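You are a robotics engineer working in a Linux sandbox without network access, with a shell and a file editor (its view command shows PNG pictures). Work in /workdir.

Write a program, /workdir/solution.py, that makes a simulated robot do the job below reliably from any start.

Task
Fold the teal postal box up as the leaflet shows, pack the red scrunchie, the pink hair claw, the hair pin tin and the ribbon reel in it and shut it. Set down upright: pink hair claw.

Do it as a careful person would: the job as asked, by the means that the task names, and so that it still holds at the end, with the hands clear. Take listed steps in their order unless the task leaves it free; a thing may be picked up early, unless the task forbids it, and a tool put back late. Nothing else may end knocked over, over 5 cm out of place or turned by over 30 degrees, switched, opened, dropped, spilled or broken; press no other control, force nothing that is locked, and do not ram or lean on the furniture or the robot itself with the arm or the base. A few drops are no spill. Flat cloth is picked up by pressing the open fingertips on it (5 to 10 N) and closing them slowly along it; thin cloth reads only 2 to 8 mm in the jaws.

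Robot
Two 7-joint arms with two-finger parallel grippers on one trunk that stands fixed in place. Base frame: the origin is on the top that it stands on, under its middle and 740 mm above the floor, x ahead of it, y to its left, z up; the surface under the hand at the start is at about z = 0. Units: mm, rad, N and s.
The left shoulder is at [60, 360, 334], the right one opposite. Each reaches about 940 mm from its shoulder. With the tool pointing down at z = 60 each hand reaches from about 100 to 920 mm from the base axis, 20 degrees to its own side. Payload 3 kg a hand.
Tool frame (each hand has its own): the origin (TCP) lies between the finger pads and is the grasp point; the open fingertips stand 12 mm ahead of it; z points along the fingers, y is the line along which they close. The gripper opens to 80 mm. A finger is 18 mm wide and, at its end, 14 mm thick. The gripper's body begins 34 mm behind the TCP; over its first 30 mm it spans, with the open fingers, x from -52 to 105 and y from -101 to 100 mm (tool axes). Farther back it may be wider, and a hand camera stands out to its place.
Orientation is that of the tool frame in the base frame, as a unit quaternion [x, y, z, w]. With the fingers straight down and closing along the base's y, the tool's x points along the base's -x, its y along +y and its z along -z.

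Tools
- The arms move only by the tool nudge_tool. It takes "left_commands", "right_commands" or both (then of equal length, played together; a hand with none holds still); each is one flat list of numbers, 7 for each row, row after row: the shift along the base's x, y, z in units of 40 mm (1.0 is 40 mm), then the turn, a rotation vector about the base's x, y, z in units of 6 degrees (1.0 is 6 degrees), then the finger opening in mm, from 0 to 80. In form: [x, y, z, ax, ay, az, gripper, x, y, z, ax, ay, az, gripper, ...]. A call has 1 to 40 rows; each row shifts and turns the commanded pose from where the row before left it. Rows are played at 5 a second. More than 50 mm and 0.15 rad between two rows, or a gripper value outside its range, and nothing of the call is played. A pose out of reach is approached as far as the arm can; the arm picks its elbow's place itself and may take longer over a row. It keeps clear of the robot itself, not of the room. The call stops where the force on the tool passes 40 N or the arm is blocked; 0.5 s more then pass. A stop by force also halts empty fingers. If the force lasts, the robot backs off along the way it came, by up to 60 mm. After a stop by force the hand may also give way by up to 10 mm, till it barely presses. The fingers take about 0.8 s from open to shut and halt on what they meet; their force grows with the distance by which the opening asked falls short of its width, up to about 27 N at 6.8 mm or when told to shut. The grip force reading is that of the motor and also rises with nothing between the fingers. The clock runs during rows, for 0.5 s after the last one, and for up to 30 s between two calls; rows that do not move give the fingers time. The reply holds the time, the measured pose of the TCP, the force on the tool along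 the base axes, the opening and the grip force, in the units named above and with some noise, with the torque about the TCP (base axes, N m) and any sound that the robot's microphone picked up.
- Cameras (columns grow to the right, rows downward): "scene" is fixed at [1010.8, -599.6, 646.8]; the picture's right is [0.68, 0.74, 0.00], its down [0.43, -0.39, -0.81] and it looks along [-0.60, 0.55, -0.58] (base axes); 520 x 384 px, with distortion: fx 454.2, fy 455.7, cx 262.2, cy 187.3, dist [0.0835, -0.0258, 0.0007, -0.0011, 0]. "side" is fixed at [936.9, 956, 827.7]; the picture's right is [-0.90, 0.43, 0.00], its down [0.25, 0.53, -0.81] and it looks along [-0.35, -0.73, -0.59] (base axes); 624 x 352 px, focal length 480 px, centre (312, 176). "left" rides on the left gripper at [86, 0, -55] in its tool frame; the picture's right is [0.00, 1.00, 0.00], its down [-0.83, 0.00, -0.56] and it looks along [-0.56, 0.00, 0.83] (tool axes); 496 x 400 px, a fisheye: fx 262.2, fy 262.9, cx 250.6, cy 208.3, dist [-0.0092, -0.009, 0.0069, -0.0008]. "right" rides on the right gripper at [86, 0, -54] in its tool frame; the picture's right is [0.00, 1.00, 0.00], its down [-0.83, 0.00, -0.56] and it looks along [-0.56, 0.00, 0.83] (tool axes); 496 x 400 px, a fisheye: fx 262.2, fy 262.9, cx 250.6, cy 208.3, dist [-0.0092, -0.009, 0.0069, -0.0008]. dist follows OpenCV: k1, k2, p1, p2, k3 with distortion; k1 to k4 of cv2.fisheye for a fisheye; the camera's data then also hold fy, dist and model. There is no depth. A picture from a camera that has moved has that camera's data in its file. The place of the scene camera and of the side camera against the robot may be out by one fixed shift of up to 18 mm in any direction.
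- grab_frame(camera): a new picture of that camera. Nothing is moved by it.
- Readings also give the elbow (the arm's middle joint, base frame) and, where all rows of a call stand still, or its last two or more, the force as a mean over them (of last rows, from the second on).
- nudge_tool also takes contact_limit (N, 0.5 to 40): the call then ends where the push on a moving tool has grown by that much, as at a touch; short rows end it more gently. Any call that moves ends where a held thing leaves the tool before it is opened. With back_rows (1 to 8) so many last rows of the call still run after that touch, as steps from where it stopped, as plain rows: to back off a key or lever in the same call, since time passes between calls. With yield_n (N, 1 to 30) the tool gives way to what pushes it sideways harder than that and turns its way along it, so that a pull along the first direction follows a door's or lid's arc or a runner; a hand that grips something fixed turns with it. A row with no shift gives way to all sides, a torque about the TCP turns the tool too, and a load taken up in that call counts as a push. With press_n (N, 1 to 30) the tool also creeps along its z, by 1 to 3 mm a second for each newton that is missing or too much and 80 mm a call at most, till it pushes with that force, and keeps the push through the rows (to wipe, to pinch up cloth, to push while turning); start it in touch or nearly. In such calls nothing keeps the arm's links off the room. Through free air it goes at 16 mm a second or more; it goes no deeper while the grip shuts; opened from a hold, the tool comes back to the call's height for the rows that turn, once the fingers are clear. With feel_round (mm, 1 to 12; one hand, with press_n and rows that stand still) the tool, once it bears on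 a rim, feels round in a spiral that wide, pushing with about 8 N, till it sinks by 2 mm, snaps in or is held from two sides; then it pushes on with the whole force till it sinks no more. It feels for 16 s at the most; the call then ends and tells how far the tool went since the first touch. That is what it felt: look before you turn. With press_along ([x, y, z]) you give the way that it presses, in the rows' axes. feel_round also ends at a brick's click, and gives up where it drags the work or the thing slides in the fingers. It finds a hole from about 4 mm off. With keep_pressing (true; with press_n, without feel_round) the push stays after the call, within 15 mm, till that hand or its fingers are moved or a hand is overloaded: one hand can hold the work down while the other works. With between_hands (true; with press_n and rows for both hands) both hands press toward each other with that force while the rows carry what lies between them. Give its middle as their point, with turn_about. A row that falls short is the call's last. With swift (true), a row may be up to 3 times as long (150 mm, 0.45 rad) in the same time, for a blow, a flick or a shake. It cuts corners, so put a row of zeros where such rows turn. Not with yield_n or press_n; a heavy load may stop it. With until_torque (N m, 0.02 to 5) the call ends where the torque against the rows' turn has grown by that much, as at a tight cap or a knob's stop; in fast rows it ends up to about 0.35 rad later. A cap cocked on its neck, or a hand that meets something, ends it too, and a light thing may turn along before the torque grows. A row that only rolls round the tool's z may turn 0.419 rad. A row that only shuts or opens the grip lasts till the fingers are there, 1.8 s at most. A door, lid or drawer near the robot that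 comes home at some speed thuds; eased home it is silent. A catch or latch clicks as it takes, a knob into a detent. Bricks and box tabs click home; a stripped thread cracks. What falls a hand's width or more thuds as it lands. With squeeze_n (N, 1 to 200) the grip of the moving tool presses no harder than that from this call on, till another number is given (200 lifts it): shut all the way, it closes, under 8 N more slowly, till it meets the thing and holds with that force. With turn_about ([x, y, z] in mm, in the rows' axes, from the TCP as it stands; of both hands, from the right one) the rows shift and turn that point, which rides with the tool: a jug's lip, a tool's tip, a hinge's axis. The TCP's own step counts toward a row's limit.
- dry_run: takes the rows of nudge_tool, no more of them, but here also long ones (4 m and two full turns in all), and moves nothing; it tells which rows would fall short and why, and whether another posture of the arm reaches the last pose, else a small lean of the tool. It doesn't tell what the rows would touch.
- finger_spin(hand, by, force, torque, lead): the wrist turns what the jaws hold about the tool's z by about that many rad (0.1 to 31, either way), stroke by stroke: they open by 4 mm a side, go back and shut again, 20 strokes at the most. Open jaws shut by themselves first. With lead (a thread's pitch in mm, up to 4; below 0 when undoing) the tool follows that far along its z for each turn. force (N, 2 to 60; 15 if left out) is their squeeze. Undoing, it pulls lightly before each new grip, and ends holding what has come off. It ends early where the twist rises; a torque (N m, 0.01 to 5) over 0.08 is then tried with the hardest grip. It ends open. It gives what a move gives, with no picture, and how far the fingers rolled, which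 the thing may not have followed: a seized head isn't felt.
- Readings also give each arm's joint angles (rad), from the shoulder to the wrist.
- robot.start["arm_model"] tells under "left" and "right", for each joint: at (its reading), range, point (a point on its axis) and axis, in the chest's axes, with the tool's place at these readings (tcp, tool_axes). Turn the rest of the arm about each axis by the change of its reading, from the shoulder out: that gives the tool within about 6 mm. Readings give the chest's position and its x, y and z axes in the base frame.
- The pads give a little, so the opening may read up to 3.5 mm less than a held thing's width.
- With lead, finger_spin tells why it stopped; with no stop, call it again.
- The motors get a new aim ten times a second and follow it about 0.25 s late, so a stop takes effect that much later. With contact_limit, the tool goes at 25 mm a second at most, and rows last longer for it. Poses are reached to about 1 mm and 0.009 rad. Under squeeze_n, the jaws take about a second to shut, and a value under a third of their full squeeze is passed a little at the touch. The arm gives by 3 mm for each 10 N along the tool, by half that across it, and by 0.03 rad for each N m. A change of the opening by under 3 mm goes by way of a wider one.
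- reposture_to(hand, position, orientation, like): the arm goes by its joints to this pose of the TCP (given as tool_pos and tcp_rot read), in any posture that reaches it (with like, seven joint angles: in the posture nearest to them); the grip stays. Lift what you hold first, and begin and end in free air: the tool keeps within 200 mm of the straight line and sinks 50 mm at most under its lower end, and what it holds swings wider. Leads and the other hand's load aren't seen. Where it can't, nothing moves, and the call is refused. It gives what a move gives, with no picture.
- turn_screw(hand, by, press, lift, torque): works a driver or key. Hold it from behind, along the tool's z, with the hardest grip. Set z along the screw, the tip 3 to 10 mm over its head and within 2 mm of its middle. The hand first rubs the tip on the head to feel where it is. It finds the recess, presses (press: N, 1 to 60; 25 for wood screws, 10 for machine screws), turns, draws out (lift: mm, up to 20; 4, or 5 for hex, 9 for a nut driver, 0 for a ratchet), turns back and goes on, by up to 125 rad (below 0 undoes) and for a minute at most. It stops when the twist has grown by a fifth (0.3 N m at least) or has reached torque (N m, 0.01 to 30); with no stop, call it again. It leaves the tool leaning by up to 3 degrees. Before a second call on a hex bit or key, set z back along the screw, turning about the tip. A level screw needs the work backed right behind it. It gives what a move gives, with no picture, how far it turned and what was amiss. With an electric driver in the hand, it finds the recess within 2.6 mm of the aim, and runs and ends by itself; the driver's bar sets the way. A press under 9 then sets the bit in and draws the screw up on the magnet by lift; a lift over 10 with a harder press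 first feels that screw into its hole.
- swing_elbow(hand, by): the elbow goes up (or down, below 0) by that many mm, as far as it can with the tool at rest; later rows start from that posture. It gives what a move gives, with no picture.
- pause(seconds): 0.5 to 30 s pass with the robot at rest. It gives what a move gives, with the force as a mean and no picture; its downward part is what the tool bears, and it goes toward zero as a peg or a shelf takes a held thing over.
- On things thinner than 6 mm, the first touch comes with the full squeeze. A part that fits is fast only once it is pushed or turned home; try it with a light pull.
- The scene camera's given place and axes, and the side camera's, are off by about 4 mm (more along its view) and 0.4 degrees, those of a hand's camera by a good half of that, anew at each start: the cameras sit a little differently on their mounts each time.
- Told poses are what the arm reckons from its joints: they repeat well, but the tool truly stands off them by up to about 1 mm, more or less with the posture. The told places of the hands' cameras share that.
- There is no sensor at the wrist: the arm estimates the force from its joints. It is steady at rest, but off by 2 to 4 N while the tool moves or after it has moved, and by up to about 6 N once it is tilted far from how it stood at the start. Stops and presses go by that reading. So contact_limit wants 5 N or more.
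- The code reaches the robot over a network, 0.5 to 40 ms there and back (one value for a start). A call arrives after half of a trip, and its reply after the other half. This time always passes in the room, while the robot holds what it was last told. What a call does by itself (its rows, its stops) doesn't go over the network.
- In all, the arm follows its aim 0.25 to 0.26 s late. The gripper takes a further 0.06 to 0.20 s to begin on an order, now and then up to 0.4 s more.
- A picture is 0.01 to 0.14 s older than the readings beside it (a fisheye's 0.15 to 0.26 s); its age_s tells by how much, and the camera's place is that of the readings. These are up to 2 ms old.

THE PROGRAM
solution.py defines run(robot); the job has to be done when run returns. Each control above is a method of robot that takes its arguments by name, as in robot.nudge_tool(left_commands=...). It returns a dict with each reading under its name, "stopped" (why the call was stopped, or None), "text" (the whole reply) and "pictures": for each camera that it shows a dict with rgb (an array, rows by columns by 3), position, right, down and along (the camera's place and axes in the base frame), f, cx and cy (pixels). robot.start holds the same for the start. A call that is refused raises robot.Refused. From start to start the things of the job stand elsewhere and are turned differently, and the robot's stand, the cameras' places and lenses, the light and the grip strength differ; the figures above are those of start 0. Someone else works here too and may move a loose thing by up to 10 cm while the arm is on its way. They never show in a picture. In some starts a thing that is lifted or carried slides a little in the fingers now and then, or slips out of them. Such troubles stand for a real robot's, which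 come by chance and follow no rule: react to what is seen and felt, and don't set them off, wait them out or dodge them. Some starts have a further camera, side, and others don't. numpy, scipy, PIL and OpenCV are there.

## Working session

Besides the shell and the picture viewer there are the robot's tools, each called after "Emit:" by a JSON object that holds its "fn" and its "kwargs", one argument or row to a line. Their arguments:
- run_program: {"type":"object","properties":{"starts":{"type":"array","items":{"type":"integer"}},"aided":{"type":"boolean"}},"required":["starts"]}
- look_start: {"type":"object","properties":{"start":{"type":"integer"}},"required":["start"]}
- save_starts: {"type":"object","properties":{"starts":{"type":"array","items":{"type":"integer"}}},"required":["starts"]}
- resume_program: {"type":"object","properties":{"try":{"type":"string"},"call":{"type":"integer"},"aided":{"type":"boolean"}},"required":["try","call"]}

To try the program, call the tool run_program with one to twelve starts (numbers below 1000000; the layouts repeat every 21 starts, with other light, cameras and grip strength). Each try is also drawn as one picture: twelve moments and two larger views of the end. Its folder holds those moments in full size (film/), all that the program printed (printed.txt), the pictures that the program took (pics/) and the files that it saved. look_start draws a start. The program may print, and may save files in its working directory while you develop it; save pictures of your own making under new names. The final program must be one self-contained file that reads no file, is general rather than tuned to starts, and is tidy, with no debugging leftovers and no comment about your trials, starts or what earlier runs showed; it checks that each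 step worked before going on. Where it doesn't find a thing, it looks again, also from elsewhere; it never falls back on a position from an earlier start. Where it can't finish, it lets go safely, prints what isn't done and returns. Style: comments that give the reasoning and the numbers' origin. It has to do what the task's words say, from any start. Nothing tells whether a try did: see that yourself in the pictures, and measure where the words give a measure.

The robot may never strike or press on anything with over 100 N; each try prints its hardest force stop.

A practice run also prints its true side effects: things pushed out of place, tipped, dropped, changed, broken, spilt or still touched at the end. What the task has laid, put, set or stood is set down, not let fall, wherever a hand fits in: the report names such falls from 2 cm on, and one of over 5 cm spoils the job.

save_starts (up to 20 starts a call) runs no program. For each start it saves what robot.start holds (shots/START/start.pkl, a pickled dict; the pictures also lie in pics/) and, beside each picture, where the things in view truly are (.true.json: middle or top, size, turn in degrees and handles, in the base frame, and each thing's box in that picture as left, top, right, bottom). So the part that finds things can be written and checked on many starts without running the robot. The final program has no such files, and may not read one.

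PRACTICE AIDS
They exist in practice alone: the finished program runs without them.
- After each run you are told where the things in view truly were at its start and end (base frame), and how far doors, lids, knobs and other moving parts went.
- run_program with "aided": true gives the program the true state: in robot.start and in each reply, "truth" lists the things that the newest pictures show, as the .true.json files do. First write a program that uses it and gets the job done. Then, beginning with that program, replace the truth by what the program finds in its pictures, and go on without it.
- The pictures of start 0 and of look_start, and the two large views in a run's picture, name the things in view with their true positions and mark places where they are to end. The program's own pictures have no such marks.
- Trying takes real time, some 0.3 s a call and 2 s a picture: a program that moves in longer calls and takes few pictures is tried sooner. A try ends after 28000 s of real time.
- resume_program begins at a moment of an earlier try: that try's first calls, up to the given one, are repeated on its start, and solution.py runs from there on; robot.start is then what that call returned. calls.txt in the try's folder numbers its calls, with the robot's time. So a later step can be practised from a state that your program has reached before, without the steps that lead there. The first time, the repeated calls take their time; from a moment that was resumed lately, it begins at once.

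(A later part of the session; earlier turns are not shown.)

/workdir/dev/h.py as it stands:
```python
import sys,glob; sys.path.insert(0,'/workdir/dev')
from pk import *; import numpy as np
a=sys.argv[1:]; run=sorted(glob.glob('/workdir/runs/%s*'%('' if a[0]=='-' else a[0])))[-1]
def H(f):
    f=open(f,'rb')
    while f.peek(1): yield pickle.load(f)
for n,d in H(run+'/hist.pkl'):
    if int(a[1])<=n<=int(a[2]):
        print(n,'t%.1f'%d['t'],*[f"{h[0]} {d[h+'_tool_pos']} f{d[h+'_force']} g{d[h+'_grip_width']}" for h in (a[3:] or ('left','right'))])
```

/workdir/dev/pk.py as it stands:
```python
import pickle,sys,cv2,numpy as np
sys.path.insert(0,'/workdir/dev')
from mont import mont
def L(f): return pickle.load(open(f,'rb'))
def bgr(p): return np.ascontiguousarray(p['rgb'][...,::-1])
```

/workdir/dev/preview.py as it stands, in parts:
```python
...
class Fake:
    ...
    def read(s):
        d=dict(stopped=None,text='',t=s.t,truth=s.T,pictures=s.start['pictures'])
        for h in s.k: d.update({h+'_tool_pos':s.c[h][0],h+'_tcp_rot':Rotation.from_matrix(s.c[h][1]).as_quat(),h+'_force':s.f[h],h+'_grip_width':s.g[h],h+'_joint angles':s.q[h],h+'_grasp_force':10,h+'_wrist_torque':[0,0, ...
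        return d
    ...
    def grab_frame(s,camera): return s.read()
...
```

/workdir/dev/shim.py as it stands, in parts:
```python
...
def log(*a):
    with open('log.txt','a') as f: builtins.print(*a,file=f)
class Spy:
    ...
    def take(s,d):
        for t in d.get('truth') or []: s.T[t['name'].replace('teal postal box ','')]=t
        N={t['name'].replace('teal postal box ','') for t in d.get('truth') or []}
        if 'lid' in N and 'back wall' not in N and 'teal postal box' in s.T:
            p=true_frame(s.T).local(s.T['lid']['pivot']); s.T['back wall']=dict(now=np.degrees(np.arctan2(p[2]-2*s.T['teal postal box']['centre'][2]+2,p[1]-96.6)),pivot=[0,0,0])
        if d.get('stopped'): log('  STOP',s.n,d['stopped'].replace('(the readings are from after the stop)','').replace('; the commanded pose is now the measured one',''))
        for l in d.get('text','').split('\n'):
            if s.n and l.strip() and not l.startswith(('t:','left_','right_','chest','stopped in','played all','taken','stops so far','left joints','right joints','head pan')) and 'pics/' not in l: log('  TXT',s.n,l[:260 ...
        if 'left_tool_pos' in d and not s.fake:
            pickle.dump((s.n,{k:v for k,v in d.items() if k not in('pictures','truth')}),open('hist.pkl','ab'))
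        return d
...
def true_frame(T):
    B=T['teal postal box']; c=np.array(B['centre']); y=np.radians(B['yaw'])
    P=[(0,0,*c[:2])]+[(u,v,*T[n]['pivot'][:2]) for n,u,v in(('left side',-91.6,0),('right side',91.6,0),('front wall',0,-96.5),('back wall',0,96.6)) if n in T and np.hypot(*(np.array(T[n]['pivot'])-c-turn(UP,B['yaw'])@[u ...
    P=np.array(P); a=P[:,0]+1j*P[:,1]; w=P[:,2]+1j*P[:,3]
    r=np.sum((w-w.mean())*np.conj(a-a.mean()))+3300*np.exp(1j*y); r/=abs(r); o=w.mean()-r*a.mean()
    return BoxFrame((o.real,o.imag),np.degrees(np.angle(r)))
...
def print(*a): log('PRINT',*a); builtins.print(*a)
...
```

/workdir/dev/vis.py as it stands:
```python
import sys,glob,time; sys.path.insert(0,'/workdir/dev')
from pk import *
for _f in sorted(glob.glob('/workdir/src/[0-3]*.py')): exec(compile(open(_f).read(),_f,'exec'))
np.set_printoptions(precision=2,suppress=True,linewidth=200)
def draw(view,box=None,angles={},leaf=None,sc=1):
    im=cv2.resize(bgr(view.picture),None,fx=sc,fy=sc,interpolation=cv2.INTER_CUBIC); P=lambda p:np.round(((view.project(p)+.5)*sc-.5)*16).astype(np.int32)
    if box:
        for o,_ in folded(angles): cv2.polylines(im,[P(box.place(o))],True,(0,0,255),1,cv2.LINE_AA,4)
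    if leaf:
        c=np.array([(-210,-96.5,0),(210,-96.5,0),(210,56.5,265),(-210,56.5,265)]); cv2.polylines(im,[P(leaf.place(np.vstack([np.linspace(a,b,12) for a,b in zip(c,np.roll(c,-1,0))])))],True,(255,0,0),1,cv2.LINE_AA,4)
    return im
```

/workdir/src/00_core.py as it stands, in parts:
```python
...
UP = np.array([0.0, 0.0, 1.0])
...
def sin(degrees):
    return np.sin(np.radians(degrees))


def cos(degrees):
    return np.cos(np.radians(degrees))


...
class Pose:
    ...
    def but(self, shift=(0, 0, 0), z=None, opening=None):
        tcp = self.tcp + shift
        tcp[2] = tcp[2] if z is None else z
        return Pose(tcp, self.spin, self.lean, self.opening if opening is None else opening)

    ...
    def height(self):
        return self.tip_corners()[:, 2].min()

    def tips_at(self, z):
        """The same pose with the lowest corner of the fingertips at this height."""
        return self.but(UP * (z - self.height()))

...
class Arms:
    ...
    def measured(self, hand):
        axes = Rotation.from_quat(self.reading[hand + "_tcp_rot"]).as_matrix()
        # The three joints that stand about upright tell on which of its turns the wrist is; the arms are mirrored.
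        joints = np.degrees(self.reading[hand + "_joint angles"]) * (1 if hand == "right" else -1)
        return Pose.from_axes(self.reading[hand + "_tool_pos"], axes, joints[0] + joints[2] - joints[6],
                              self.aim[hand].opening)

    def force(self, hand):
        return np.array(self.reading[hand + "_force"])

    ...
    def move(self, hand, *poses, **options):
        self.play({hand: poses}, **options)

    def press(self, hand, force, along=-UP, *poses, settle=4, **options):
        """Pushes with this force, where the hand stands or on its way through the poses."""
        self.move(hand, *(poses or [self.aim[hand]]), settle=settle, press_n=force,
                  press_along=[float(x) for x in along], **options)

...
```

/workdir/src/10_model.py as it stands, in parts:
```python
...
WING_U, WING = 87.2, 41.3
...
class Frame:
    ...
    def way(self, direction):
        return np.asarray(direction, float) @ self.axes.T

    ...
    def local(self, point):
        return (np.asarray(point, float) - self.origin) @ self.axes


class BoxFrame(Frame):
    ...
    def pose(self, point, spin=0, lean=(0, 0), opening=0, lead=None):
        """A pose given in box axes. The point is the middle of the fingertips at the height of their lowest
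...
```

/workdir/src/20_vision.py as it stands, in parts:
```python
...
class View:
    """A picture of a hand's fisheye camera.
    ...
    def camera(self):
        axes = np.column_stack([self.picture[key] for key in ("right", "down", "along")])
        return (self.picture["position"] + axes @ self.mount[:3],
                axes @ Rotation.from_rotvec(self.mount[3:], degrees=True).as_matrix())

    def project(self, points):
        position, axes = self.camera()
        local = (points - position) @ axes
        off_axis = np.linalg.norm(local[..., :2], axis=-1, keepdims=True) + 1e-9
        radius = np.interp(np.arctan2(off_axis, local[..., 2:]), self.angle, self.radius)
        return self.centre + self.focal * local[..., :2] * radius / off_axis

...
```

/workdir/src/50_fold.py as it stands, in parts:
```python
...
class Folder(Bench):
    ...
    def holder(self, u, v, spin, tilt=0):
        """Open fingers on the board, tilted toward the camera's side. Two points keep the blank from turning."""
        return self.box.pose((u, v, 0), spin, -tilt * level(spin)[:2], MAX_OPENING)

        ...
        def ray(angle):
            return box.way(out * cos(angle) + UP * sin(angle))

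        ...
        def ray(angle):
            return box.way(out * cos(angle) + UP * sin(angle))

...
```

Emit:
{"fn": "run_program", "kwargs": {
  "starts": [3,2],
  "aided": true
}}

```text
start 3: the program ran to its end; ended at 909 s after 468 calls; force stops 0; side effects: order tray was pushed out of place; post box lid is still touched; picture: runs/074_start3/film.png
truly, at the start (base frame, mm): teal postal box middle [458.0, 33.0, 2.0], turned -3.0 degrees; red scrunchie middle [471.0, -222.0, 14.0], its own corners [[495.0, -237.0, 14.0], [489.0, -201.0, 13.0], [445.0, -207.0, 13.0], [449.0, -241.0, 14.0]], 72% lying open; teal postal box inside top [459.0, 35.0, 3.0], turned -3.0 degrees; pink hair claw middle [478.0, -304.0, 19.0], turned 95.0 degrees; hair pin tin middle [388.0, -312.0, 14.0], turned 95.0 degrees; ribbon reel middle [381.0, -231.0, 15.0], turned 95.0 degrees; teal postal box right side middle [574.0, 27.0, 2.0], turned to 0.0 degrees (shut 90.0, open 0.0); teal postal box right back ear middle [581.0, 147.0, 2.0], turned to 0.0 degrees (shut 90.0, open 0.0); teal postal box right front ear middle [567.0, -96.0, 2.0], turned to -0.0 degrees (shut 90.0, open 0.0); order tray middle [429.0, -267.0, 6.0], turned 95.0 degrees; teal postal box back wall middle [465.0, 154.0, 2.0], turned to -0.0 degrees (shut 90.0, open 0.0); teal postal box front wall middle [452.0, -88.0, 2.0], turned to -0.0 degrees (shut 90.0, open 0.0); teal postal box wall top middle [450.0, -116.0, 2.0], turned to -0.0 degrees (shut 90.0, open 0.0); teal postal box right lid wing middle [578.0, 267.0, 2.0], turned to 0.0 degrees (shut 90.0, open 0.0); teal postal box inner wall middle [448.0, -143.0, 2.0], turned to 0.0 degrees (shut 90.0, open 0.0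); teal postal box lid middle [472.0, 270.0, 2.0], turned to 0.0 degrees (shut 90.0, open 0.0)
truly, at the end (base frame, mm): teal postal box middle [558.0, -12.0, 2.0], turned -3.0 degrees; red scrunchie middle [595.0, -55.0, 14.0], its own corners [[574.0, -72.0, 14.0], [575.0, -35.0, 14.0], [619.0, -37.0, 14.0], [619.0, -71.0, 14.0]], 71% lying open; teal postal box inside top [558.0, -10.0, 3.0], turned -3.0 degrees; pink hair claw middle [518.0, -48.0, 18.0], turned 43.0 degrees; hair pin tin middle [593.0, 21.0, 13.0], turned 85.0 degrees; ribbon reel middle [521.0, 25.0, 14.0], turned 175.0 degrees; teal postal box wall top middle [553.0, -105.0, 51.0], turned to 76.5 degrees (shut 90.0, open 0.0); teal postal box lid middle [558.0, -5.0, 62.0], turned to 84.1 degrees (shut 90.0, open 0.0); teal postal box lid flap middle [554.0, -94.0, 53.0], turned to 102.3 degrees (shut 90.0, open 0.0); teal postal box front wall middle [553.0, -109.0, 26.0], turned to 89.6 degrees (shut 90.0, open 0.0); teal postal box inner wall middle [554.0, -102.0, 28.0], turned to 102.5 degrees (shut 90.0, open 0.0); teal postal box right front ear middle [616.0, -108.0, 26.0], turned to 89.6 degrees (shut 90.0, open 0.0); teal postal box left front ear middle [491.0, -102.0, 26.0], turned to 89.6 degrees (shut 90.0, open 0.0); teal postal box left lid wing middle [473.0, -7.0, 43.0], turned to 96.3 degrees (shut 90.0, open 0.0); teal postal box right lid wing middle [643.0, -15.0, 43.0], turned to 94.9 degrees (shut 90.0, open 0.0); teal postal box left side middle [466.0, -8.0, 26.0], turned to 89.3 degrees (shut 90.0, open 0.0)
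truly, parts that move: teal postal box right side turns from 90 (shut) to 0 (open) degrees: 0 at the start, 0 to 140.7 on the way, 89.3 at the end; teal postal box right back ear turns from 90 (shut) to 0 (open) degrees: 0 at the start, -12.7 to 149.1 on the way, 89 at the end; teal postal box right front ear turns from 90 (shut) to 0 (open) degrees: -0 at the start, -12.7 to 146.8 on the way, 89.6 at the end; teal postal box back wall turns from 90 (shut) to 0 (open) degrees: -0 at the start, -0.7 to 39.2 on the way, 39.2 at the end; teal postal box front wall turns from 90 (shut) to 0 (open) degrees: -0 at the start, -0.1 to 90.6 on the way, 89.6 at the end; teal postal box wall top turns from 90 (shut) to 0 (open) degrees: -0 at the start, -0.3 to 83.9 on the way, 76.5 at the end; teal postal box right lid wing turns from 90 (shut) to 0 (open) degrees: 0 at the start, -0.1 to 159.1 on the way, 94.9 at the end; teal postal box inner wall turns from 90 (shut) to 0 (open) degrees: 0 at the start, 0 to 124.3 on the way, 102.5 at the end
wing: the box is not where it was
flap: the box is not where it was
flap: the box is not where it was

start 2: the program ran to its end; ended at 62 s after 27 calls; force stops 1, the hardest at 40 N; side effects: none; picture: runs/074_start2/film.png
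truly, at the start (base frame, mm): teal postal box middle [70.0, -178.0, 2.0], turned 177.0 degrees; red scrunchie middle [102.0, 140.0, 14.0], its own corners [[78.0, 154.0, 14.0], [85.0, 118.0, 13.0], [128.0, 125.0, 13.0], [123.0, 159.0, 14.0]], 71% lying open; teal postal box inside top [70.0, -179.0, 3.0], turned 177.0 degrees; pink hair claw middle [93.0, 221.0, 19.0], turned -83.0 degrees; hair pin tin middle [182.0, 232.0, 14.0], turned -83.0 degrees; ribbon reel middle [192.0, 150.0, 15.0], turned -83.0 degrees; box leaflet middle [470.0, -99.0, 133.0], turned -98.0 degrees
truly, at the end (base frame, mm): teal postal box middle [496.0, -56.0, 2.0], turned 180.0 degrees; red scrunchie middle [102.0, 140.0, 14.0], its own corners [[78.0, 154.0, 14.0], [85.0, 118.0, 13.0], [128.0, 125.0, 13.0], [123.0, 159.0, 14.0]], 71% lying open; teal postal box inside top [495.0, -58.0, 3.0], turned 180.0 degrees; pink hair claw middle [93.0, 221.0, 19.0], turned -83.0 degrees; hair pin tin middle [182.0, 232.0, 14.0], turned -83.0 degrees; ribbon reel middle [192.0, 150.0, 15.0], turned -83.0 degrees; teal postal box left side middle [612.0, -57.0, 2.0], turned to -0.2 degrees (shut 90.0, open 0.0); teal postal box left back ear middle [611.0, -177.0, 2.0], turned to 0.2 degrees (shut 90.0, open 0.0); teal postal box left front ear middle [612.0, 66.0, 2.0], turned to 0.2 degrees (shut 90.0, open 0.0); teal postal box back wall middle [495.0, -177.0, 2.0], turned to -0.0 degrees (shut 90.0, open 0.0); teal postal box front wall middle [496.0, 65.0, 2.0], turned to -0.0 degrees (shut 90.0, open 0.0); teal postal box wall top middle [496.0, 93.0, 2.0], turned to 0.0 degrees (shut 90.0, open 0.0); teal postal box inner wall middle [496.0, 120.0, 2.0], turned to 0.0 degrees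 (shut 90.0, open 0.0); teal postal box left lid wing middle [601.0, -297.0, 2.0], turned to 0.0 degrees (shut 90.0, open 0.0); teal postal box right side middle [379.0, -56.0, 2.0], turned to 0.0 degrees (shut 90.0, open 0.0); teal postal box lid middle [495.0, -293.0, 2.0], turned to 0.0 degrees (shut 90.0, open 0.0)
truly, parts that move: teal postal box left front ear turns from 90 (shut) to 0 (open) degrees: -0 at the start, -0 to 0.2 on the way, 0.2 at the end; teal postal box left side turns from 90 (shut) to 0 (open) degrees: 0 at the start, -0.2 to 0 on the way, -0.2 at the end; teal postal box left back ear turns from 90 (shut) to 0 (open) degrees: 0 at the start, 0 to 0.2 on the way, 0.2 at the end; teal postal box back wall turns from 90 (shut) to 0 (open) degrees: -0 at the start, -0.1 to -0 on the way, -0 at the end; teal postal box front wall turns from 90 (shut) to 0 (open) degrees: -0 at the start, -0 to -0 on the way, -0 at the end; teal postal box wall top turns from 90 (shut) to 0 (open) degrees: -0 at the start, -0 to -0 on the way, 0 at the end; teal postal box inner wall turns from 90 (shut) to 0 (open) degrees: 0 at the start, 0 to 0 on the way, 0 at the end; teal postal box left lid wing turns from 90 (shut) to 0 (open) degrees: 0 at the start, 0 to 0 on the way, 0 at the end
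move: stopped in row 7 (left hand): the arm was blocked (hand on something outside); the commanded pose is now the measured one
```

```bash
cd /workdir; sh dev/log - 60
```

```text
== 074_start2
  cal [  64.1 -182.4    0. ] 176.6 0.64 0.73 0.38 0.72 [ 0.6 -0.8 -3.2 -0.2  0.1  0.1] [-1.  -2.4  1.   0.3 -0.1  0.1]
place [510. -50.   0.] 180.0
  STOP 24 stopped in row 7 (left hand): the arm was blocked (hand on something outside)
  TXT 24 the left wrist leant on something, up to 58 N
  TXT 24 hardest press of base, trunk or arm so far: 50 N
PRINT move: stopped in row 7 (left hand): the arm was blocked (hand on something outside); the commanded pose is now the measured one
  TXT 25 the left wrist leant on something, up to 31 N
  TXT 25 hardest press of base, trunk or arm so far: 50 N
  TXT 26 hardest press of base, trunk or arm so far: 50 N
  STOP 27 stopped in row 2 (left hand): the force on the tool passed its limit at 40 N 
  TXT 27 hardest press of base, trunk or arm so far: 50 N
== 074_start3
#237 t484 glance:fold_wing 0.81 box 552 -12 -2.2 err -1.9 -0.1 0.5 wing 0/1 
#249 t500 glance:fold_over 0.84 box 551 -9 -2.3 err -1.5 -0.4 0.3 wing 24/22 
#258 t528 look:fold_wing 0.77 box 554 -9 -2.1 err 0.4 -0.1 0.3 wing 96/95 
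#262 t537 glance:fold_flap 0.52 box 554 -12 -2.4 err 0.5 -3.1 0.0 flap 0/0 
#274 t553 glance:fold_over 0.46 box 554 -12 -2.4 err -2.7 -3.1 -0.2 flap 24/22 BAD
PRINT flap: the box is not where it was
#278 t559 look:insist 0.98 box 555 -9 -2.3 err -0.8 0.3 -0.1  
#282 t565 glance:fold_flap 0.56 box 556 -12 -2.1 err -0.0 -1.9 0.1 flap 25/22 
#286 t569 glance:fold_over 0.50 box 556 -12 -2.1 err -0.7 -2.9 0.2 flap 24/22 BAD
PRINT flap: the box is not where it was
#290 t575 look:insist 0.97 box 556 -11 -2.3 err -1.1 -1.8 0.1  
#294 t580 glance:fold_flap 0.52 box 557 -14 -2.2 err 0.3 -4.6 0.1 flap 22/22 
#298 t585 glance:fold_over 0.51 box 555 -12 -2.5 err -2.0 -3.5 -0.3 flap 23/22 
#307 t612 look:fold_flap 0.88 box 556 -14 -2.3 err -1.8 -5.3 -0.2 flap 104/103 
#307 t612 flap box 558 -8 -2.1 LS89 RS89 LFE90 RFE90 LBE86 RBE85 FW90 WT80 IW99 BW-0 LID0 LW96 RW95 FL103 |F 15 -273 129.5 f -0 -1 -0 g80 |K -0 197 251.7 f -0 -1 -0 g80
#321 t674 look:raise_back 0.88 box 555 -13 -2.2 err -2.9 0.3 0.1 back 37/39 
#321 t674 back box 558 -13 -2.3 LS89 RS89 LFE90 RFE90 LBE89 RBE89 FW90 WT76 IW102 BW39 LID15 LW96 RW95 FL88 |F -3 39 252.0 f 0 -1 -0 g80 |K 18 369 244.8 f 1 -3 2 g60
#325 t679 ribbon reel [ 378.1 -229.9] moved 3 err [-2.9  1.1] z 15.0 tilt 0 
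  TXT 326 every row is in reach
#328 t681 ribbon reel [ 379.3 -229.1] moved 1 err [-1.7  1.9] z 15.0 tilt 0 
  TXT 329 every row is in reach
#337 t694 ribbon reel [519.5  23.2] moved 1 err [-0.5  0.2] z 14.0 tilt 0 
#339 t698 hair pin tin [ 386.7 -311. ] moved 3 err [-1.3  1. ] z 14.0 tilt 0 
  TXT 340 every row is in reach
#342 t699 hair pin tin [ 388.2 -310.3] moved 2 err [0.2 1.7] z 14.0 tilt 0 
  TXT 343 every row is in reach
#351 t713 hair pin tin [589.4  21.6] moved 3 err [-2.6  1.6] z 13.0 tilt 0 
#353 t716 red scrunchie [ 469.5 -221.3] moved 2 err [-1.5  0.7] z 14.0 tilt None 
  TXT 354 every row is in reach
#356 t718 red scrunchie [ 470.1 -220.9] moved 1 err [-0.9  1.1] z 14.0 tilt None 
  TXT 357 every row is in reach
#369 t739 red scrunchie [ 492.8 -209.3] moved 186 err [-3.2 -1.3] z 18.0 tilt None 
#371 t743 red scrunchie [ 495.3 -204.7] moved 5 err [-0.7  3.3] z 18.0 tilt None 
  TXT 372 every row is in reach
#374 t745 red scrunchie [ 496.9 -204.4] moved 2 err [0.9 3.6] z 18.0 tilt None 
  TXT 375 every row is in reach
#387 t767 red scrunchie [ 499.7 -217.8] moved 190 err [-2.3 -1.8] z 17.0 tilt None 
#389 t771 red scrunchie [ 502.  -213.2] moved 5 err [0.  2.8] z 17.0 tilt None 
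  TXT 390 every row is in reach
#392 t772 red scrunchie [ 503.1 -212.2] moved 1 err [1.1 3.8] z 17.0 tilt None 
  TXT 393 every row is in reach
#405 t794 red scrunchie [ 496.2 -230.7] moved 204 err [-1.8 -1.7] z 17.0 tilt None 
#407 t798 red scrunchie [ 497.8 -226.7] moved 4 err [-0.2  2.3] z 17.0 tilt None 
  TXT 408 every row is in reach
#410 t800 red scrunchie [ 495.8 -226.5] moved 2 err [-2.2  2.5] z 17.0 tilt None 
  TXT 411 every row is in reach
#423 t824 red scrunchie [ 531.7 -254.7] moved 211 err [-1.3 -2.7] z 18.0 tilt None 
#425 t828 red scrunchie [ 533.  -249.7] moved 5 err [-0.   2.3] z 18.0 tilt None 
  TXT 426 every row is in reach
#428 t832 red scrunchie [ 535.5 -251.1] moved 3 err [2.5 0.9] z 18.0 tilt None 
  TXT 429 every row is in reach
#437 t848 red scrunchie [592.9 -54.4] moved 4 err [-2.1  0.6] z 15.0 tilt None 
#439 t851 pink hair claw [ 515.6 -339.8] moved 51 err [-0.4  1.2] z 19.0 tilt 0 7
  TXT 440 every row is in reach
#442 t854 pink hair claw [ 514.1 -340.6] moved 2 err [-1.9  0.4] z 19.0 tilt 0 4
  TXT 443 every row is in reach
#451 t867 pink hair claw [516.6 -47. ] moved 1 err [-1.4  2. ] z 18.0 tilt 0 1
#453 t869 look:run 0.84 box 558 -7 -2.5 err 0.1 6.7 -0.2 back 39/39 
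True
#468 t909 end box 558 -12 -2.9 LS89 RS89 LFE90 RFE90 LBE89 RBE89 FW90 WT76 IW102 BW89 LID84 LW96 RW95 FL102 |F 1 -123 61.5 f 0 1 0 g60 |K -0 -41 71.9 f 0 -0 2 g60
```

```bash
cd /workdir && sed -i "s/'right joints','head pan'/'right joints','head pan','every row is','hardest press'/" dev/shim.py; grep -n "" runs/074_start3/log.txt | sed -n 1,28p | cut -d: -f2- | cut -c1-150; python3 dev/h.py 074_start2 21 27 left; python3 dev/h.py 074_start3 357 368 right
```

```text
  cal [456.3  33.9   0. ] 356.9 0.91 0.78 1.00 0.86 [-0.5  0.8 -4.3 -0.1 -0.1 -0.1] [ 2.9 -0.8 -3.8 -0.2  0.1 -0.2]
place [528.9  66.8   0. ] 361.252405437589
#13 t23 look:bring_blank 1.00 box 520 63 -0.8 err -2.1 1.0 0.1  
#20 t35 look:bring_blank 1.00 box 525 66 0.2 err -1.7 0.7 0.1  
  cal [525.3  65.6   0. ] 360.0 1.00 0.99 0.99 0.99 1.00 1.00 [ 0.1  1.5 -2.2 -0.1 -0.   0. ] [ 1.4  0.5 -4.4 -0.1  0.2  0. ]
#34 t64 glance:raise_side 0.81 box 523 65 0.0 err -3.9 -0.6 -0.1 side 0/0 
  TXT 48 right hand out of reach, approached as far as the arm can: row 7 (row 7: the arm would meet the robot's body; short by 4.0 mm and 0.0 rad)
#52 t89 glance:raise_side 0.80 box 521 63 -0.6 err -3.4 -0.7 0.0 side 36/34 
#59 t112 look:raise_side 0.96 box 524 65 -0.6 err -0.6 1.2 0.1 side 87/84 
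#63 t120 glance:raise_side 0.93 box 525 65 -0.7 err -0.2 0.8 -0.1 side 1/0 
#80 t143 glance:raise_side 0.94 box 529 66 -1.9 err -1.3 0.6 -0.1 side 31/28 
#87 t166 look:raise_side 0.98 box 526 65 -2.2 err -1.5 -0.8 0.2 side 84/81 
#90 t172 glance:fold_ears 0.54 box 526 68 -2.0 err -1.7 2.5 0.1  
#103 t209 look:fold_ears 0.99 box 526 68 -2.8 err -0.4 1.9 -0.2 ear 80/79 ear 84/79 
#106 t214 glance:fold_ears 0.65 box 525 64 -2.8 err -1.0 -2.2 -0.2  
#123 t283 look:fold_ears 0.94 box 523 67 -1.9 err -1.3 0.9 -0.1 ear 88/85 ear 84/86 
#126 t288 glance:roll_front 0.81 box 523 68 -2.0 err -1.3 1.8 -0.1  
#143 t313 glance:roll_front 0.80 box 524 68 -1.4 err -0.3 1.5 0.1 inner 12/19 
  TXT 165 heard: click, click
#173 t367 look:roll_front 0.95 box 523 -10 -1.6 err -1.4 0.2 -0.1  
#177 t378 glance:fold_wing 0.59 box 524 -8 -2.6 err -0.8 2.7 -1.0 wing 0/0 
#204 t419 glance:fold_over 0.87 box 551 -10 -2.5 err 1.2 1.2 -0.1 wing 4/1 
PRINT wing: the box is not where it was
#208 t426 look:insist 0.93 box 547 -10 -2.7 err -2.1 1.1 -0.5  
#212 t432 glance:fold_wing 0.59 box 550 -9 -3.0 err 1.0 2.7 -0.8 wing 0/1 
#224 t448 glance:fold_over 0.88 box 556 -11 -2.9 err 0.5 0.8 -0.2 wing 20/17 
#233 t476 look:fold_wing 0.92 box 555 -12 -2.3 err 0.1 -0.7 0.5 wing 100/96 
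#237 t484 glance:fold_wing 0.81 box 552 -12 -2.2 err -1.9 -0.1 0.5 wing 0/1 
21 t45.6 l [177.8, -199.2, 22.6] f[-0.9, 1.3, 2.3] g0.0
22 t47.6 l [178.0, -199.6, 18.4] f[-1.7, 4.5, 10.1] g0.0
23 t56.1 l [591.4, -75.9, 18.1] f[-5.8, 0.2, 11.5] g0.0
24 t58.1 l [640.2, -59.8, 17.3] f[-1.7, 3.0, 3.8] g0.0
25 t60.4 l [640.5, -59.7, 118.1] f[-1.3, 1.1, 1.6] g13.9
26 t61.5 l [640.5, -60.2, 118.6] f[-1.1, 1.3, 0.6] g13.9
27 t62.4 l [639.5, -59.8, 123.4] f[-0.7, 1.9, 0.8] g13.9
358 t718.8 r [469.6, -220.5, 57.7] f[0.1, 1.2, 0.0] g79.6
359 t720.1 r [470.8, -220.9, 23.8] f[-0.8, -0.8, 6.1] g79.6
360 t721.8 r [470.6, -220.7, 23.8] f[-1.8, 1.4, 5.8] g30.3
361 t726.3 r [589.8, -50.1, 35.5] f[-0.7, 0.5, -0.2] g29.9
362 t727.9 r [589.7, -50.3, 21.4] f[0.4, 0.3, 1.4] g29.9
363 t729.8 r [589.9, -51.2, 82.4] f[1.0, 0.1, 0.4] g68.7
364 t731.1 r [566.6, -24.8, 100.0] f[-0.5, -1.0, -0.2] g79.9
366 t734.7 r [598.6, -17.8, 259.6] f[-1.2, 0.3, 2.1] g79.9
368 t738.7 r [556.0, -42.4, 330.4] f[0.5, 1.0, 0.0] g79.9
```

View /workdir/runs/074_start2/film.png

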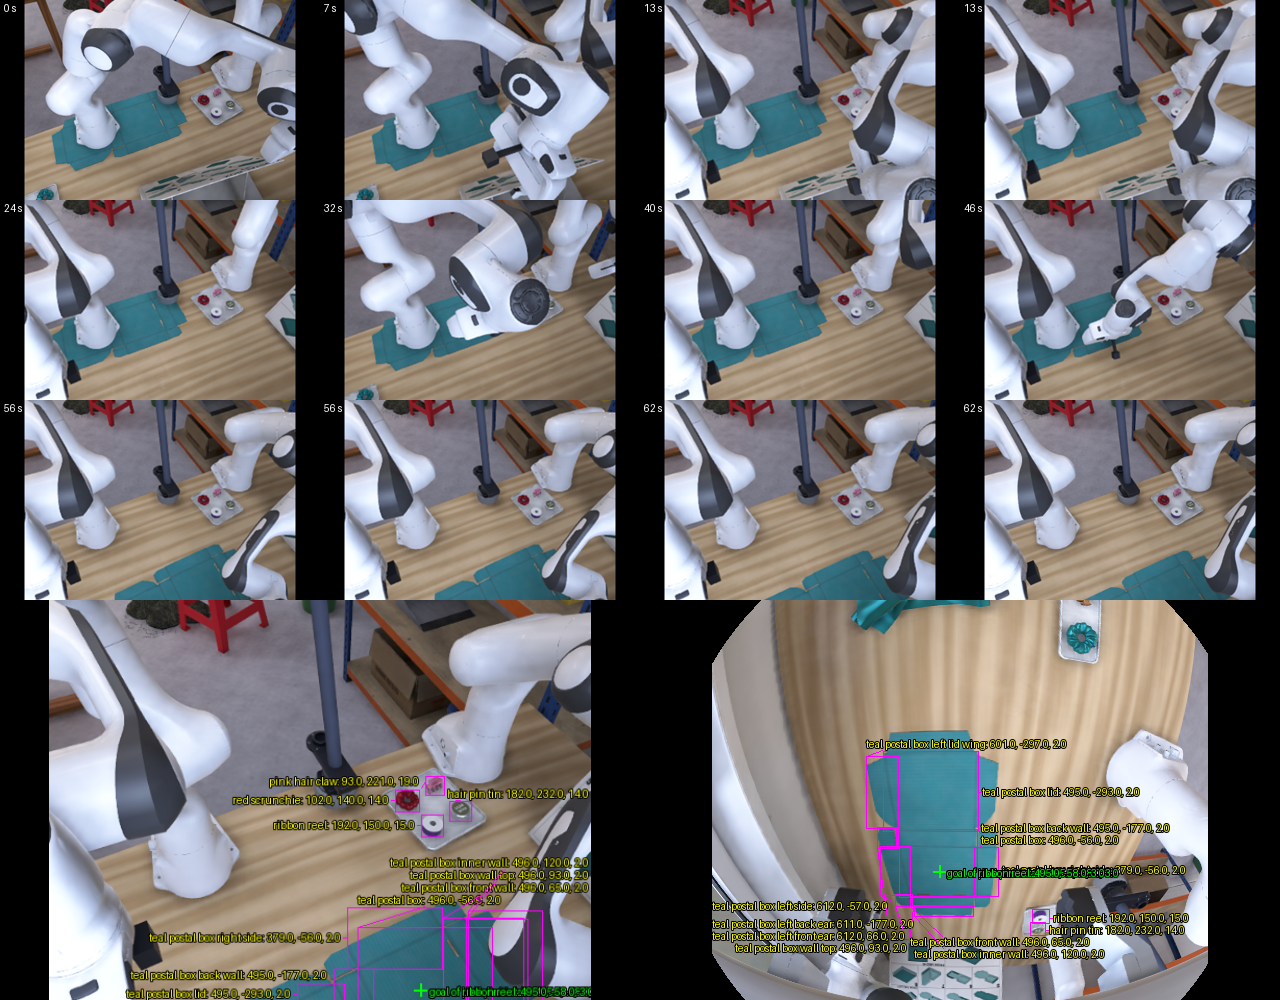

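View /workdir/runs/074_start3/film.png

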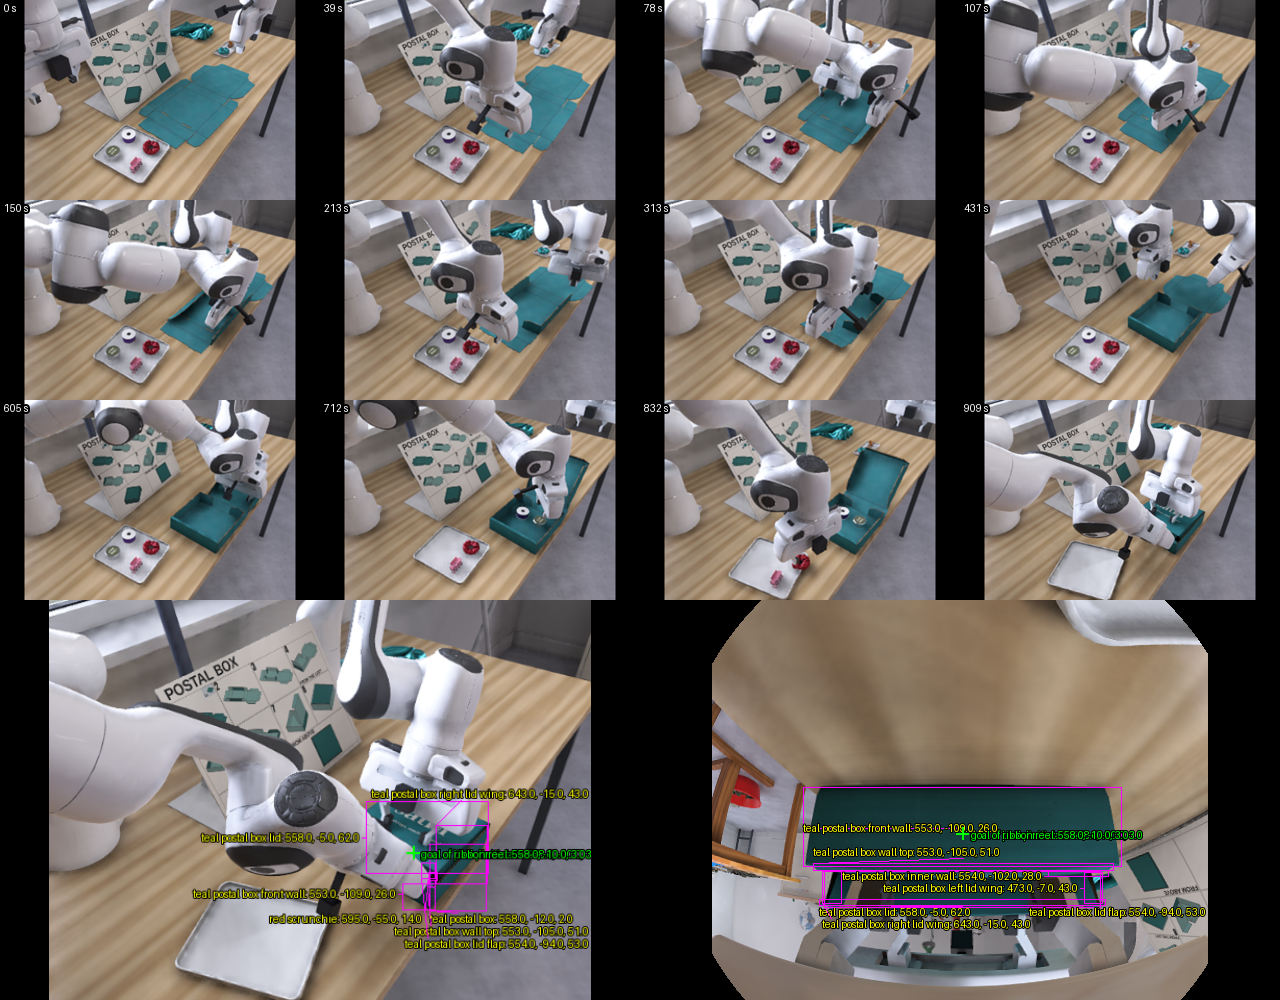

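```bash
cd /workdir && python3 dev/h.py 074_start3 178 192 | sed 's/ g[0-9.]*//g; s/, /,/g'; grep -h " end " runs/06[1-6]*/log.txt | cut -c1-130; tail -18 runs/074_start3/calls.txt | cut -c1-60; cat > tmp/s.py <<'E'
exec(open('dev/vis.py').read())
ims=[]
for f in sorted(glob.glob('runs/074_start2/s00[56]*.pkl')):
    p,T,m=L(f)[:3]; v=View(p,m); im=draw(v,sc=1)
    for x,z,c in ((785,0,(0,0,255)),(740,150,(0,255,0)),(740,180,(255,0,0))):
        P=v.project(np.c_[np.full(40,x),np.linspace(-700,700,40),np.full(40,z)])
        for q in P: cv2.circle(im,tuple(np.round(q).astype(int)),1,c,-1)
    ims.append(im)
p=L('shots/2/start.pkl')['pictures']['right']; v=View(p,np.zeros(6)); im=draw(v); print(v.camera()[0])
for x,z,c in ((785,0,(0,0,255)),(740,150,(0,255,0)),(740,180,(255,0,0))):
    for q in v.project(np.c_[np.full(40,x),np.linspace(-700,700,40),np.full(40,z)]): cv2.circle(im,tuple(np.round(q).astype(int)),1,c,-1)
cv2.imwrite('tmp/a.png',np.hstack(ims+[im]))
E
python3 tmp/s.py
```

```text
178 t379.9 l [592.3,237.8,19.3] f[0.1,-2.0,1.8] r [390.1,228.4,76.7] f[0.6,1.2,0.4]
179 t381.2 l [592.8,237.5,17.8] f[-2.3,-1.3,8.2] r [390.0,228.4,76.7] f[0.6,1.3,0.6]
180 t382.7 l [593.3,237.4,17.4] f[0.9,-0.3,17.4] r [390.0,228.5,76.8] f[0.1,1.1,0.2]
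181 t383.8 l [593.3,237.4,17.4] f[1.3,-0.1,17.7] r [393.8,240.6,14.8] f[0.2,-0.3,0.6]
182 t385.9 l [593.3,237.4,17.4] f[1.1,0.0,17.4] r [392.8,240.5,12.0] f[0.3,0.8,2.4]
183 t387.2 l [593.3,237.4,17.4] f[1.5,-0.2,17.5] r [393.0,240.4,13.3] f[1.0,1.0,-0.7]
184 t388.6 l [593.8,237.4,17.6] f[4.2,-1.6,14.1] r [396.3,240.7,12.2] f[-8.5,1.5,-0.5]
185 t389.9 l [595.4,237.8,17.5] f[7.7,-0.7,12.5] r [398.3,241.4,12.4] f[-14.6,1.7,2.7]
186 t392.0 l [594.3,237.9,17.5] f[4.5,-1.6,15.2] r [443.0,238.2,35.7] f[-0.8,0.2,0.3]
187 t393.3 l [594.2,237.9,17.5] f[5.0,-1.9,15.0] r [393.6,240.7,42.3] f[0.6,0.9,-0.9]
188 t395.2 l [594.2,237.9,17.5] f[5.0,-2.2,15.6] r [393.6,240.6,12.7] f[0.9,0.6,1.1]
189 t396.6 l [594.2,237.9,17.5] f[5.1,-2.2,15.7] r [402.4,239.5,12.0] f[-8.2,-1.2,3.7]
190 t397.9 l [595.0,237.9,17.5] f[6.5,-1.0,15.0] r [403.4,240.3,12.1] f[-15.6,-1.9,4.7]
191 t400.0 l [594.2,237.5,17.4] f[7.4,-1.0,13.2] r [426.5,238.9,41.0] f[-0.3,1.3,-0.4]
192 t401.1 l [594.2,237.5,17.4] f[7.9,-1.3,13.4] r [394.5,240.5,42.0] f[1.7,1.4,0.5]
#18 t533 end box 547 -17 4.1 LS90 RS89 FW89 WT88 IW91 BW47 LID45 LW88 RW94 FL96 |F -0 -99 50.1 f 0 0 4 g60 |K 0 5 249.9 f 1 -1 -0 
#20 t540 end box 546 -23 4.0 LS90 RS89 FW89 WT88 IW91 BW89 LID91 LW88 RW94 FL97 |F 1 -122 61.4 f -1 2 -0 g60 |K 1 2 211.5 f -0 -0 
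451 867.2 s grab_frame
452 869.4 s nudge_tool
453 869.4 s grab_frame
454 871.0 s nudge_tool
455 873.9 s nudge_tool
456 875.0 s nudge_tool
457 876.5 s nudge_tool
458 878.5 s nudge_tool
459 884.4 s nudge_tool
460 887.9 s nudge_tool
461 890.4 s nudge_tool
462 892.2 s nudge_tool
463 893.5 s nudge_tool
464 894.6 s nudge_tool
465 896.9 s nudge_tool
466 907.4 s pause
467 908.7 s nudge_tool
468 908.8 s grab_frame
[467.   88.2 390.9]
```

View /workdir/tmp/a.png

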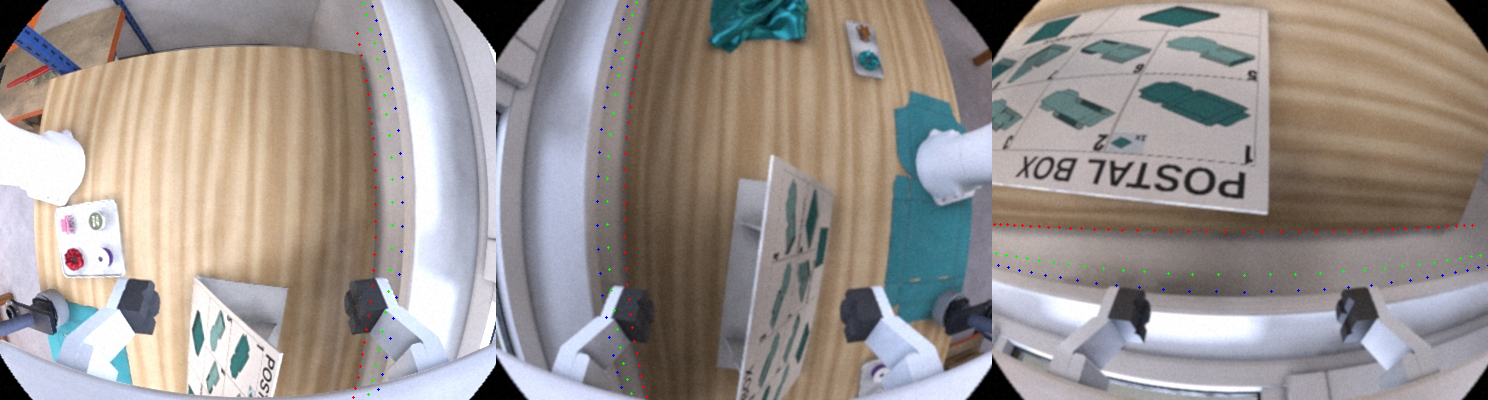

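```bash
cd /workdir && (python3 dev/state 074_start3 177; cat <<'E'
    job.robot.strict=False; T=job.robot.T
    def tr():
        job.robot.grab_frame(camera=F); return true_frame(T),T['left lid wing']['now']
    job.box=tr()[0]
    for hf,keep,push,rate,lean,sp in ((20,0,17,4.5,0,0),(28,0,17,4.5,0,0),(26,1,17,4.5,0,0),(26,1,17,1.5,0,0),(26,1,12,4.5,0,0),(26,1,12,1.5,0,0),(26,1,12,9,0,0),(26,1,12,4.5,-3,0),(26,1,12,4.5,3,0),(26,1,12,4.5,0,20),(26,1,17,4.5,0,20),(26,1,12,0.5,0,0)):
      try:
        box=job.box; out=np.array([-1.,0,0]); ray=lambda t:box.way(out*cos(t)+UP*sin(t))
        hold=job.holder(58,250,-180,22); a.move(K,hold.tips_at(12),free=True)
        job.hold(K,hold,hf,brace=(-3,0,0))
        if keep: a.press(K,hf,keep_pressing=True,settle=1)
        start=box.pose((-WING_U-WING-4,242,0),sp,(lean,0),lead=-out-.3*UP)
        a.move(F,start.tips_at(15),start.tips_at(3),free=True); a.move(F,start.tips_at(-1.2),step=.6,settle=1); table=a.measured(F).height()
        a.move(F,*[start.tips_at(table+z) for z in (2,2,1.2,.7 if not lean else .3)])
        a.press(F,9,-ray(0),settle=3); a.press(F,push,-ray(0),settle=3); z0=a.measured(F).height(); fk=a.force(K)
        a.press(F,push,-ray(5),a.aim[F].but(UP*9),step=rate,settle=0); z1=a.measured(F).height(); ff=a.force(F)
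        job.box,w=tr()
        a.move(F,start.tips_at(14),free=True); w2=tr()[1]
        log(hf,keep,push,rate,lean,sp,'z %.1f %.1f wing %.1f slip %.1f rest %.1f'%(z0,z1,w,z1-z0-WING*sin(w),w2),'slide',box.local(job.box.origin)[:2],'K',fk,'F',ff)
        if w2>1: p=box.pose((-120,242,0)); a.move(F,p.tips_at(16),p.tips_at(2),step=10,settle=10); a.move(F,p.tips_at(15))
      except Halted: a.move(F,start.tips_at(14),free=True); job.box=tr()[0]
E
) | sh dev/mk
```

```text
(no output)
```

Emit:
{"fn": "resume_program", "kwargs": {
  "try": "074_start3",
  "call": 177,
  "aided": true
}}

```text
start 3: the program ran to its end; ended at 559 s after 171 calls; force stops 4, the hardest at 40 N; side effects: post box lid is still touched; picture: runs/075_start3/film.png
truly, at the start (base frame, mm): teal postal box middle [458.0, 33.0, 2.0], turned -3.0 degrees; red scrunchie middle [471.0, -222.0, 14.0], its own corners [[495.0, -237.0, 14.0], [489.0, -201.0, 13.0], [445.0, -207.0, 13.0], [449.0, -241.0, 14.0]], 72% lying open; teal postal box inside top [459.0, 35.0, 3.0], turned -3.0 degrees; pink hair claw middle [478.0, -304.0, 19.0], turned 95.0 degrees; hair pin tin middle [388.0, -312.0, 14.0], turned 95.0 degrees; ribbon reel middle [381.0, -231.0, 15.0], turned 95.0 degrees; teal postal box right side middle [574.0, 27.0, 2.0], turned to 0.0 degrees (shut 90.0, open 0.0); teal postal box right back ear middle [581.0, 147.0, 2.0], turned to 0.0 degrees (shut 90.0, open 0.0); teal postal box right front ear middle [567.0, -96.0, 2.0], turned to -0.0 degrees (shut 90.0, open 0.0); order tray middle [429.0, -267.0, 6.0], turned 95.0 degrees; teal postal box back wall middle [465.0, 154.0, 2.0], turned to -0.0 degrees (shut 90.0, open 0.0); teal postal box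 front wall middle [452.0, -88.0, 2.0], turned to -0.0 degrees (shut 90.0, open 0.0); teal postal box wall top middle [450.0, -116.0, 2.0], turned to -0.0 degrees (shut 90.0, open 0.0); teal postal box right lid wing middle [578.0, 267.0, 2.0], turned to 0.0 degrees (shut 90.0, open 0.0); teal postal box inner wall middle [448.0, -143.0, 2.0], turned to 0.0 degrees (shut 90.0, open 0.0); teal postal box lid middle [472.0, 270.0, 2.0], turned to 0.0 degrees (shut 90.0, open 0.0)
truly, at the end (base frame, mm): teal postal box middle [548.0, -12.0, 2.0], turned -1.0 degrees; red scrunchie middle [471.0, -222.0, 14.0], its own corners [[495.0, -237.0, 14.0], [489.0, -201.0, 13.0], [445.0, -207.0, 13.0], [449.0, -241.0, 14.0]], 72% lying open; teal postal box inside top [548.0, -10.0, 3.0], turned -1.0 degrees; pink hair claw middle [478.0, -304.0, 19.0], turned 95.0 degrees; hair pin tin middle [388.0, -312.0, 14.0], turned 95.0 degrees; ribbon reel middle [381.0, -231.0, 15.0], turned 95.0 degrees; teal postal box left lid wing middle [445.0, 230.0, 2.0], turned to 0.3 degrees (shut 90.0, open 0.0); teal postal box right lid wing middle [657.0, 228.0, 2.0], turned to 1.3 degrees (shut 90.0, open 0.0); teal postal box lid middle [551.0, 226.0, 2.0], turned to 0.1 degrees (shut 90.0, open 0.0); teal postal box lid flap middle [552.0, 337.0, 2.0], turned to 0.4 degrees (shut 90.0, open 0.0); teal postal box back wall middle [550.0, 110.0, 2.0], turned to -0.1 degrees (shut 90.0, open 0.0); teal postal box right back ear middle [614.0, 83.0, 27.0], turned to 85.0 degrees (shut 90.0, open 0.0); teal postal box left back ear middle [485.0, 84.0, 27.0], turned to 86.3 degrees (shut 90.0, open 0.0); teal postal box left side middle [456.0, -11.0, 26.0], turned to 88.7 degrees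 (shut 90.0, open 0.0); teal postal box right side middle [640.0, -13.0, 26.0], turned to 88.7 degrees (shut 90.0, open 0.0); teal scrunchie middle [365.0, 508.0, 14.0], its own corners [[377.0, 483.0, 15.0], [388.0, 525.0, 13.0], [345.0, 528.0, 13.0], [352.0, 482.0, 14.0]], 71% lying open
truly, parts that move: teal postal box right side turns from 90 (shut) to 0 (open) degrees: 0 at the start, 0 to 140.7 on the way, 88.7 at the end; teal postal box right back ear turns from 90 (shut) to 0 (open) degrees: 0 at the start, -12.7 to 149.1 on the way, 85 at the end; teal postal box right front ear turns from 90 (shut) to 0 (open) degrees: -0 at the start, -12.7 to 146.8 on the way, 89.6 at the end; teal postal box back wall turns from 90 (shut) to 0 (open) degrees: -0 at the start, -0.7 to 0.4 on the way, -0.1 at the end; teal postal box front wall turns from 90 (shut) to 0 (open) degrees: -0 at the start, -0.1 to 90.6 on the way, 89.5 at the end; teal postal box wall top turns from 90 (shut) to 0 (open) degrees: -0 at the start, -0.3 to 83.9 on the way, 80.3 at the end; teal postal box right lid wing turns from 90 (shut) to 0 (open) degrees: 0 at the start, 0 to 1.5 on the way, 1.3 at the end; teal postal box inner wall turns from 90 (shut) to 0 (open) degrees: 0 at the start, 0 to 124.3 on the way, 98.7 at the end
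```

```bash
cd /workdir; sh dev/log - 30
```

```text
== 075_start3
20 0 17 4.5 0 0 z 0.4 7.6 wing 5.9 slip 2.9 rest 0.5 slide [4.8 0.4] K [ 7.1 -2.3 13.3] F [-12.1   1.8  -2.8]
28 0 17 4.5 0 0 z 0.0 5.8 wing 5.3 slip 1.9 rest 0.6 slide [ 2.6 -0.2] K [ 4.1 -2.2 17.3] F [-14.1   2.2  -2.8]
  STOP 40 stopped in row 1 (left hand): the force on the tool passed its limit at 40 N 
26 1 17 1.5 0 0 z 0.1 5.2 wing 6.9 slip 0.1 rest 0.4 slide [3.4 0.6] K [ 0.  -1.1 25.6] F [-16.2  -0.1  -1.1]
26 1 12 4.5 0 0 z 0.0 7.1 wing 7.2 slip 1.9 rest 0.4 slide [-1. -0.] K [-1.7 -1.7 25.3] F [-9.7  2.  -2.9]
  STOP 83 stopped in row 1 (left hand): the force on the tool passed its limit at 40 N 
26 1 12 9 0 0 z 0.1 7.4 wing 8.1 slip 1.5 rest 0.1 slide [2.3 0.1] K [-3.  -1.7 27. ] F [-7.6  1.1 -2.7]
26 1 12 4.5 -3 0 z 0.4 7.5 wing 9.3 slip 0.4 rest -0.0 slide [1.1 0.5] K [ 2.1 -0.2 24.4] F [-9.6 -0.1 -3.3]
  STOP 126 stopped in row 1 (left hand): the force on the tool passed its limit at 40 N 
26 1 12 4.5 0 20 z 0.1 7.1 wing 7.9 slip 1.2 rest 0.4 slide [ 1.9 -0.5] K [-1.4 -2.  25.6] F [-9.9  2.6 -2.7]
26 1 17 4.5 0 20 z 0.7 10.5 wing -0.0 slip 9.8 rest -0.0 slide [ 2.  -0.2] K [ 2.7 -1.1 25.9] F [-1.   0.  -0.1]
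  STOP 169 stopped in row 1 (left hand): the force on the tool passed its limit at 40 N 
```

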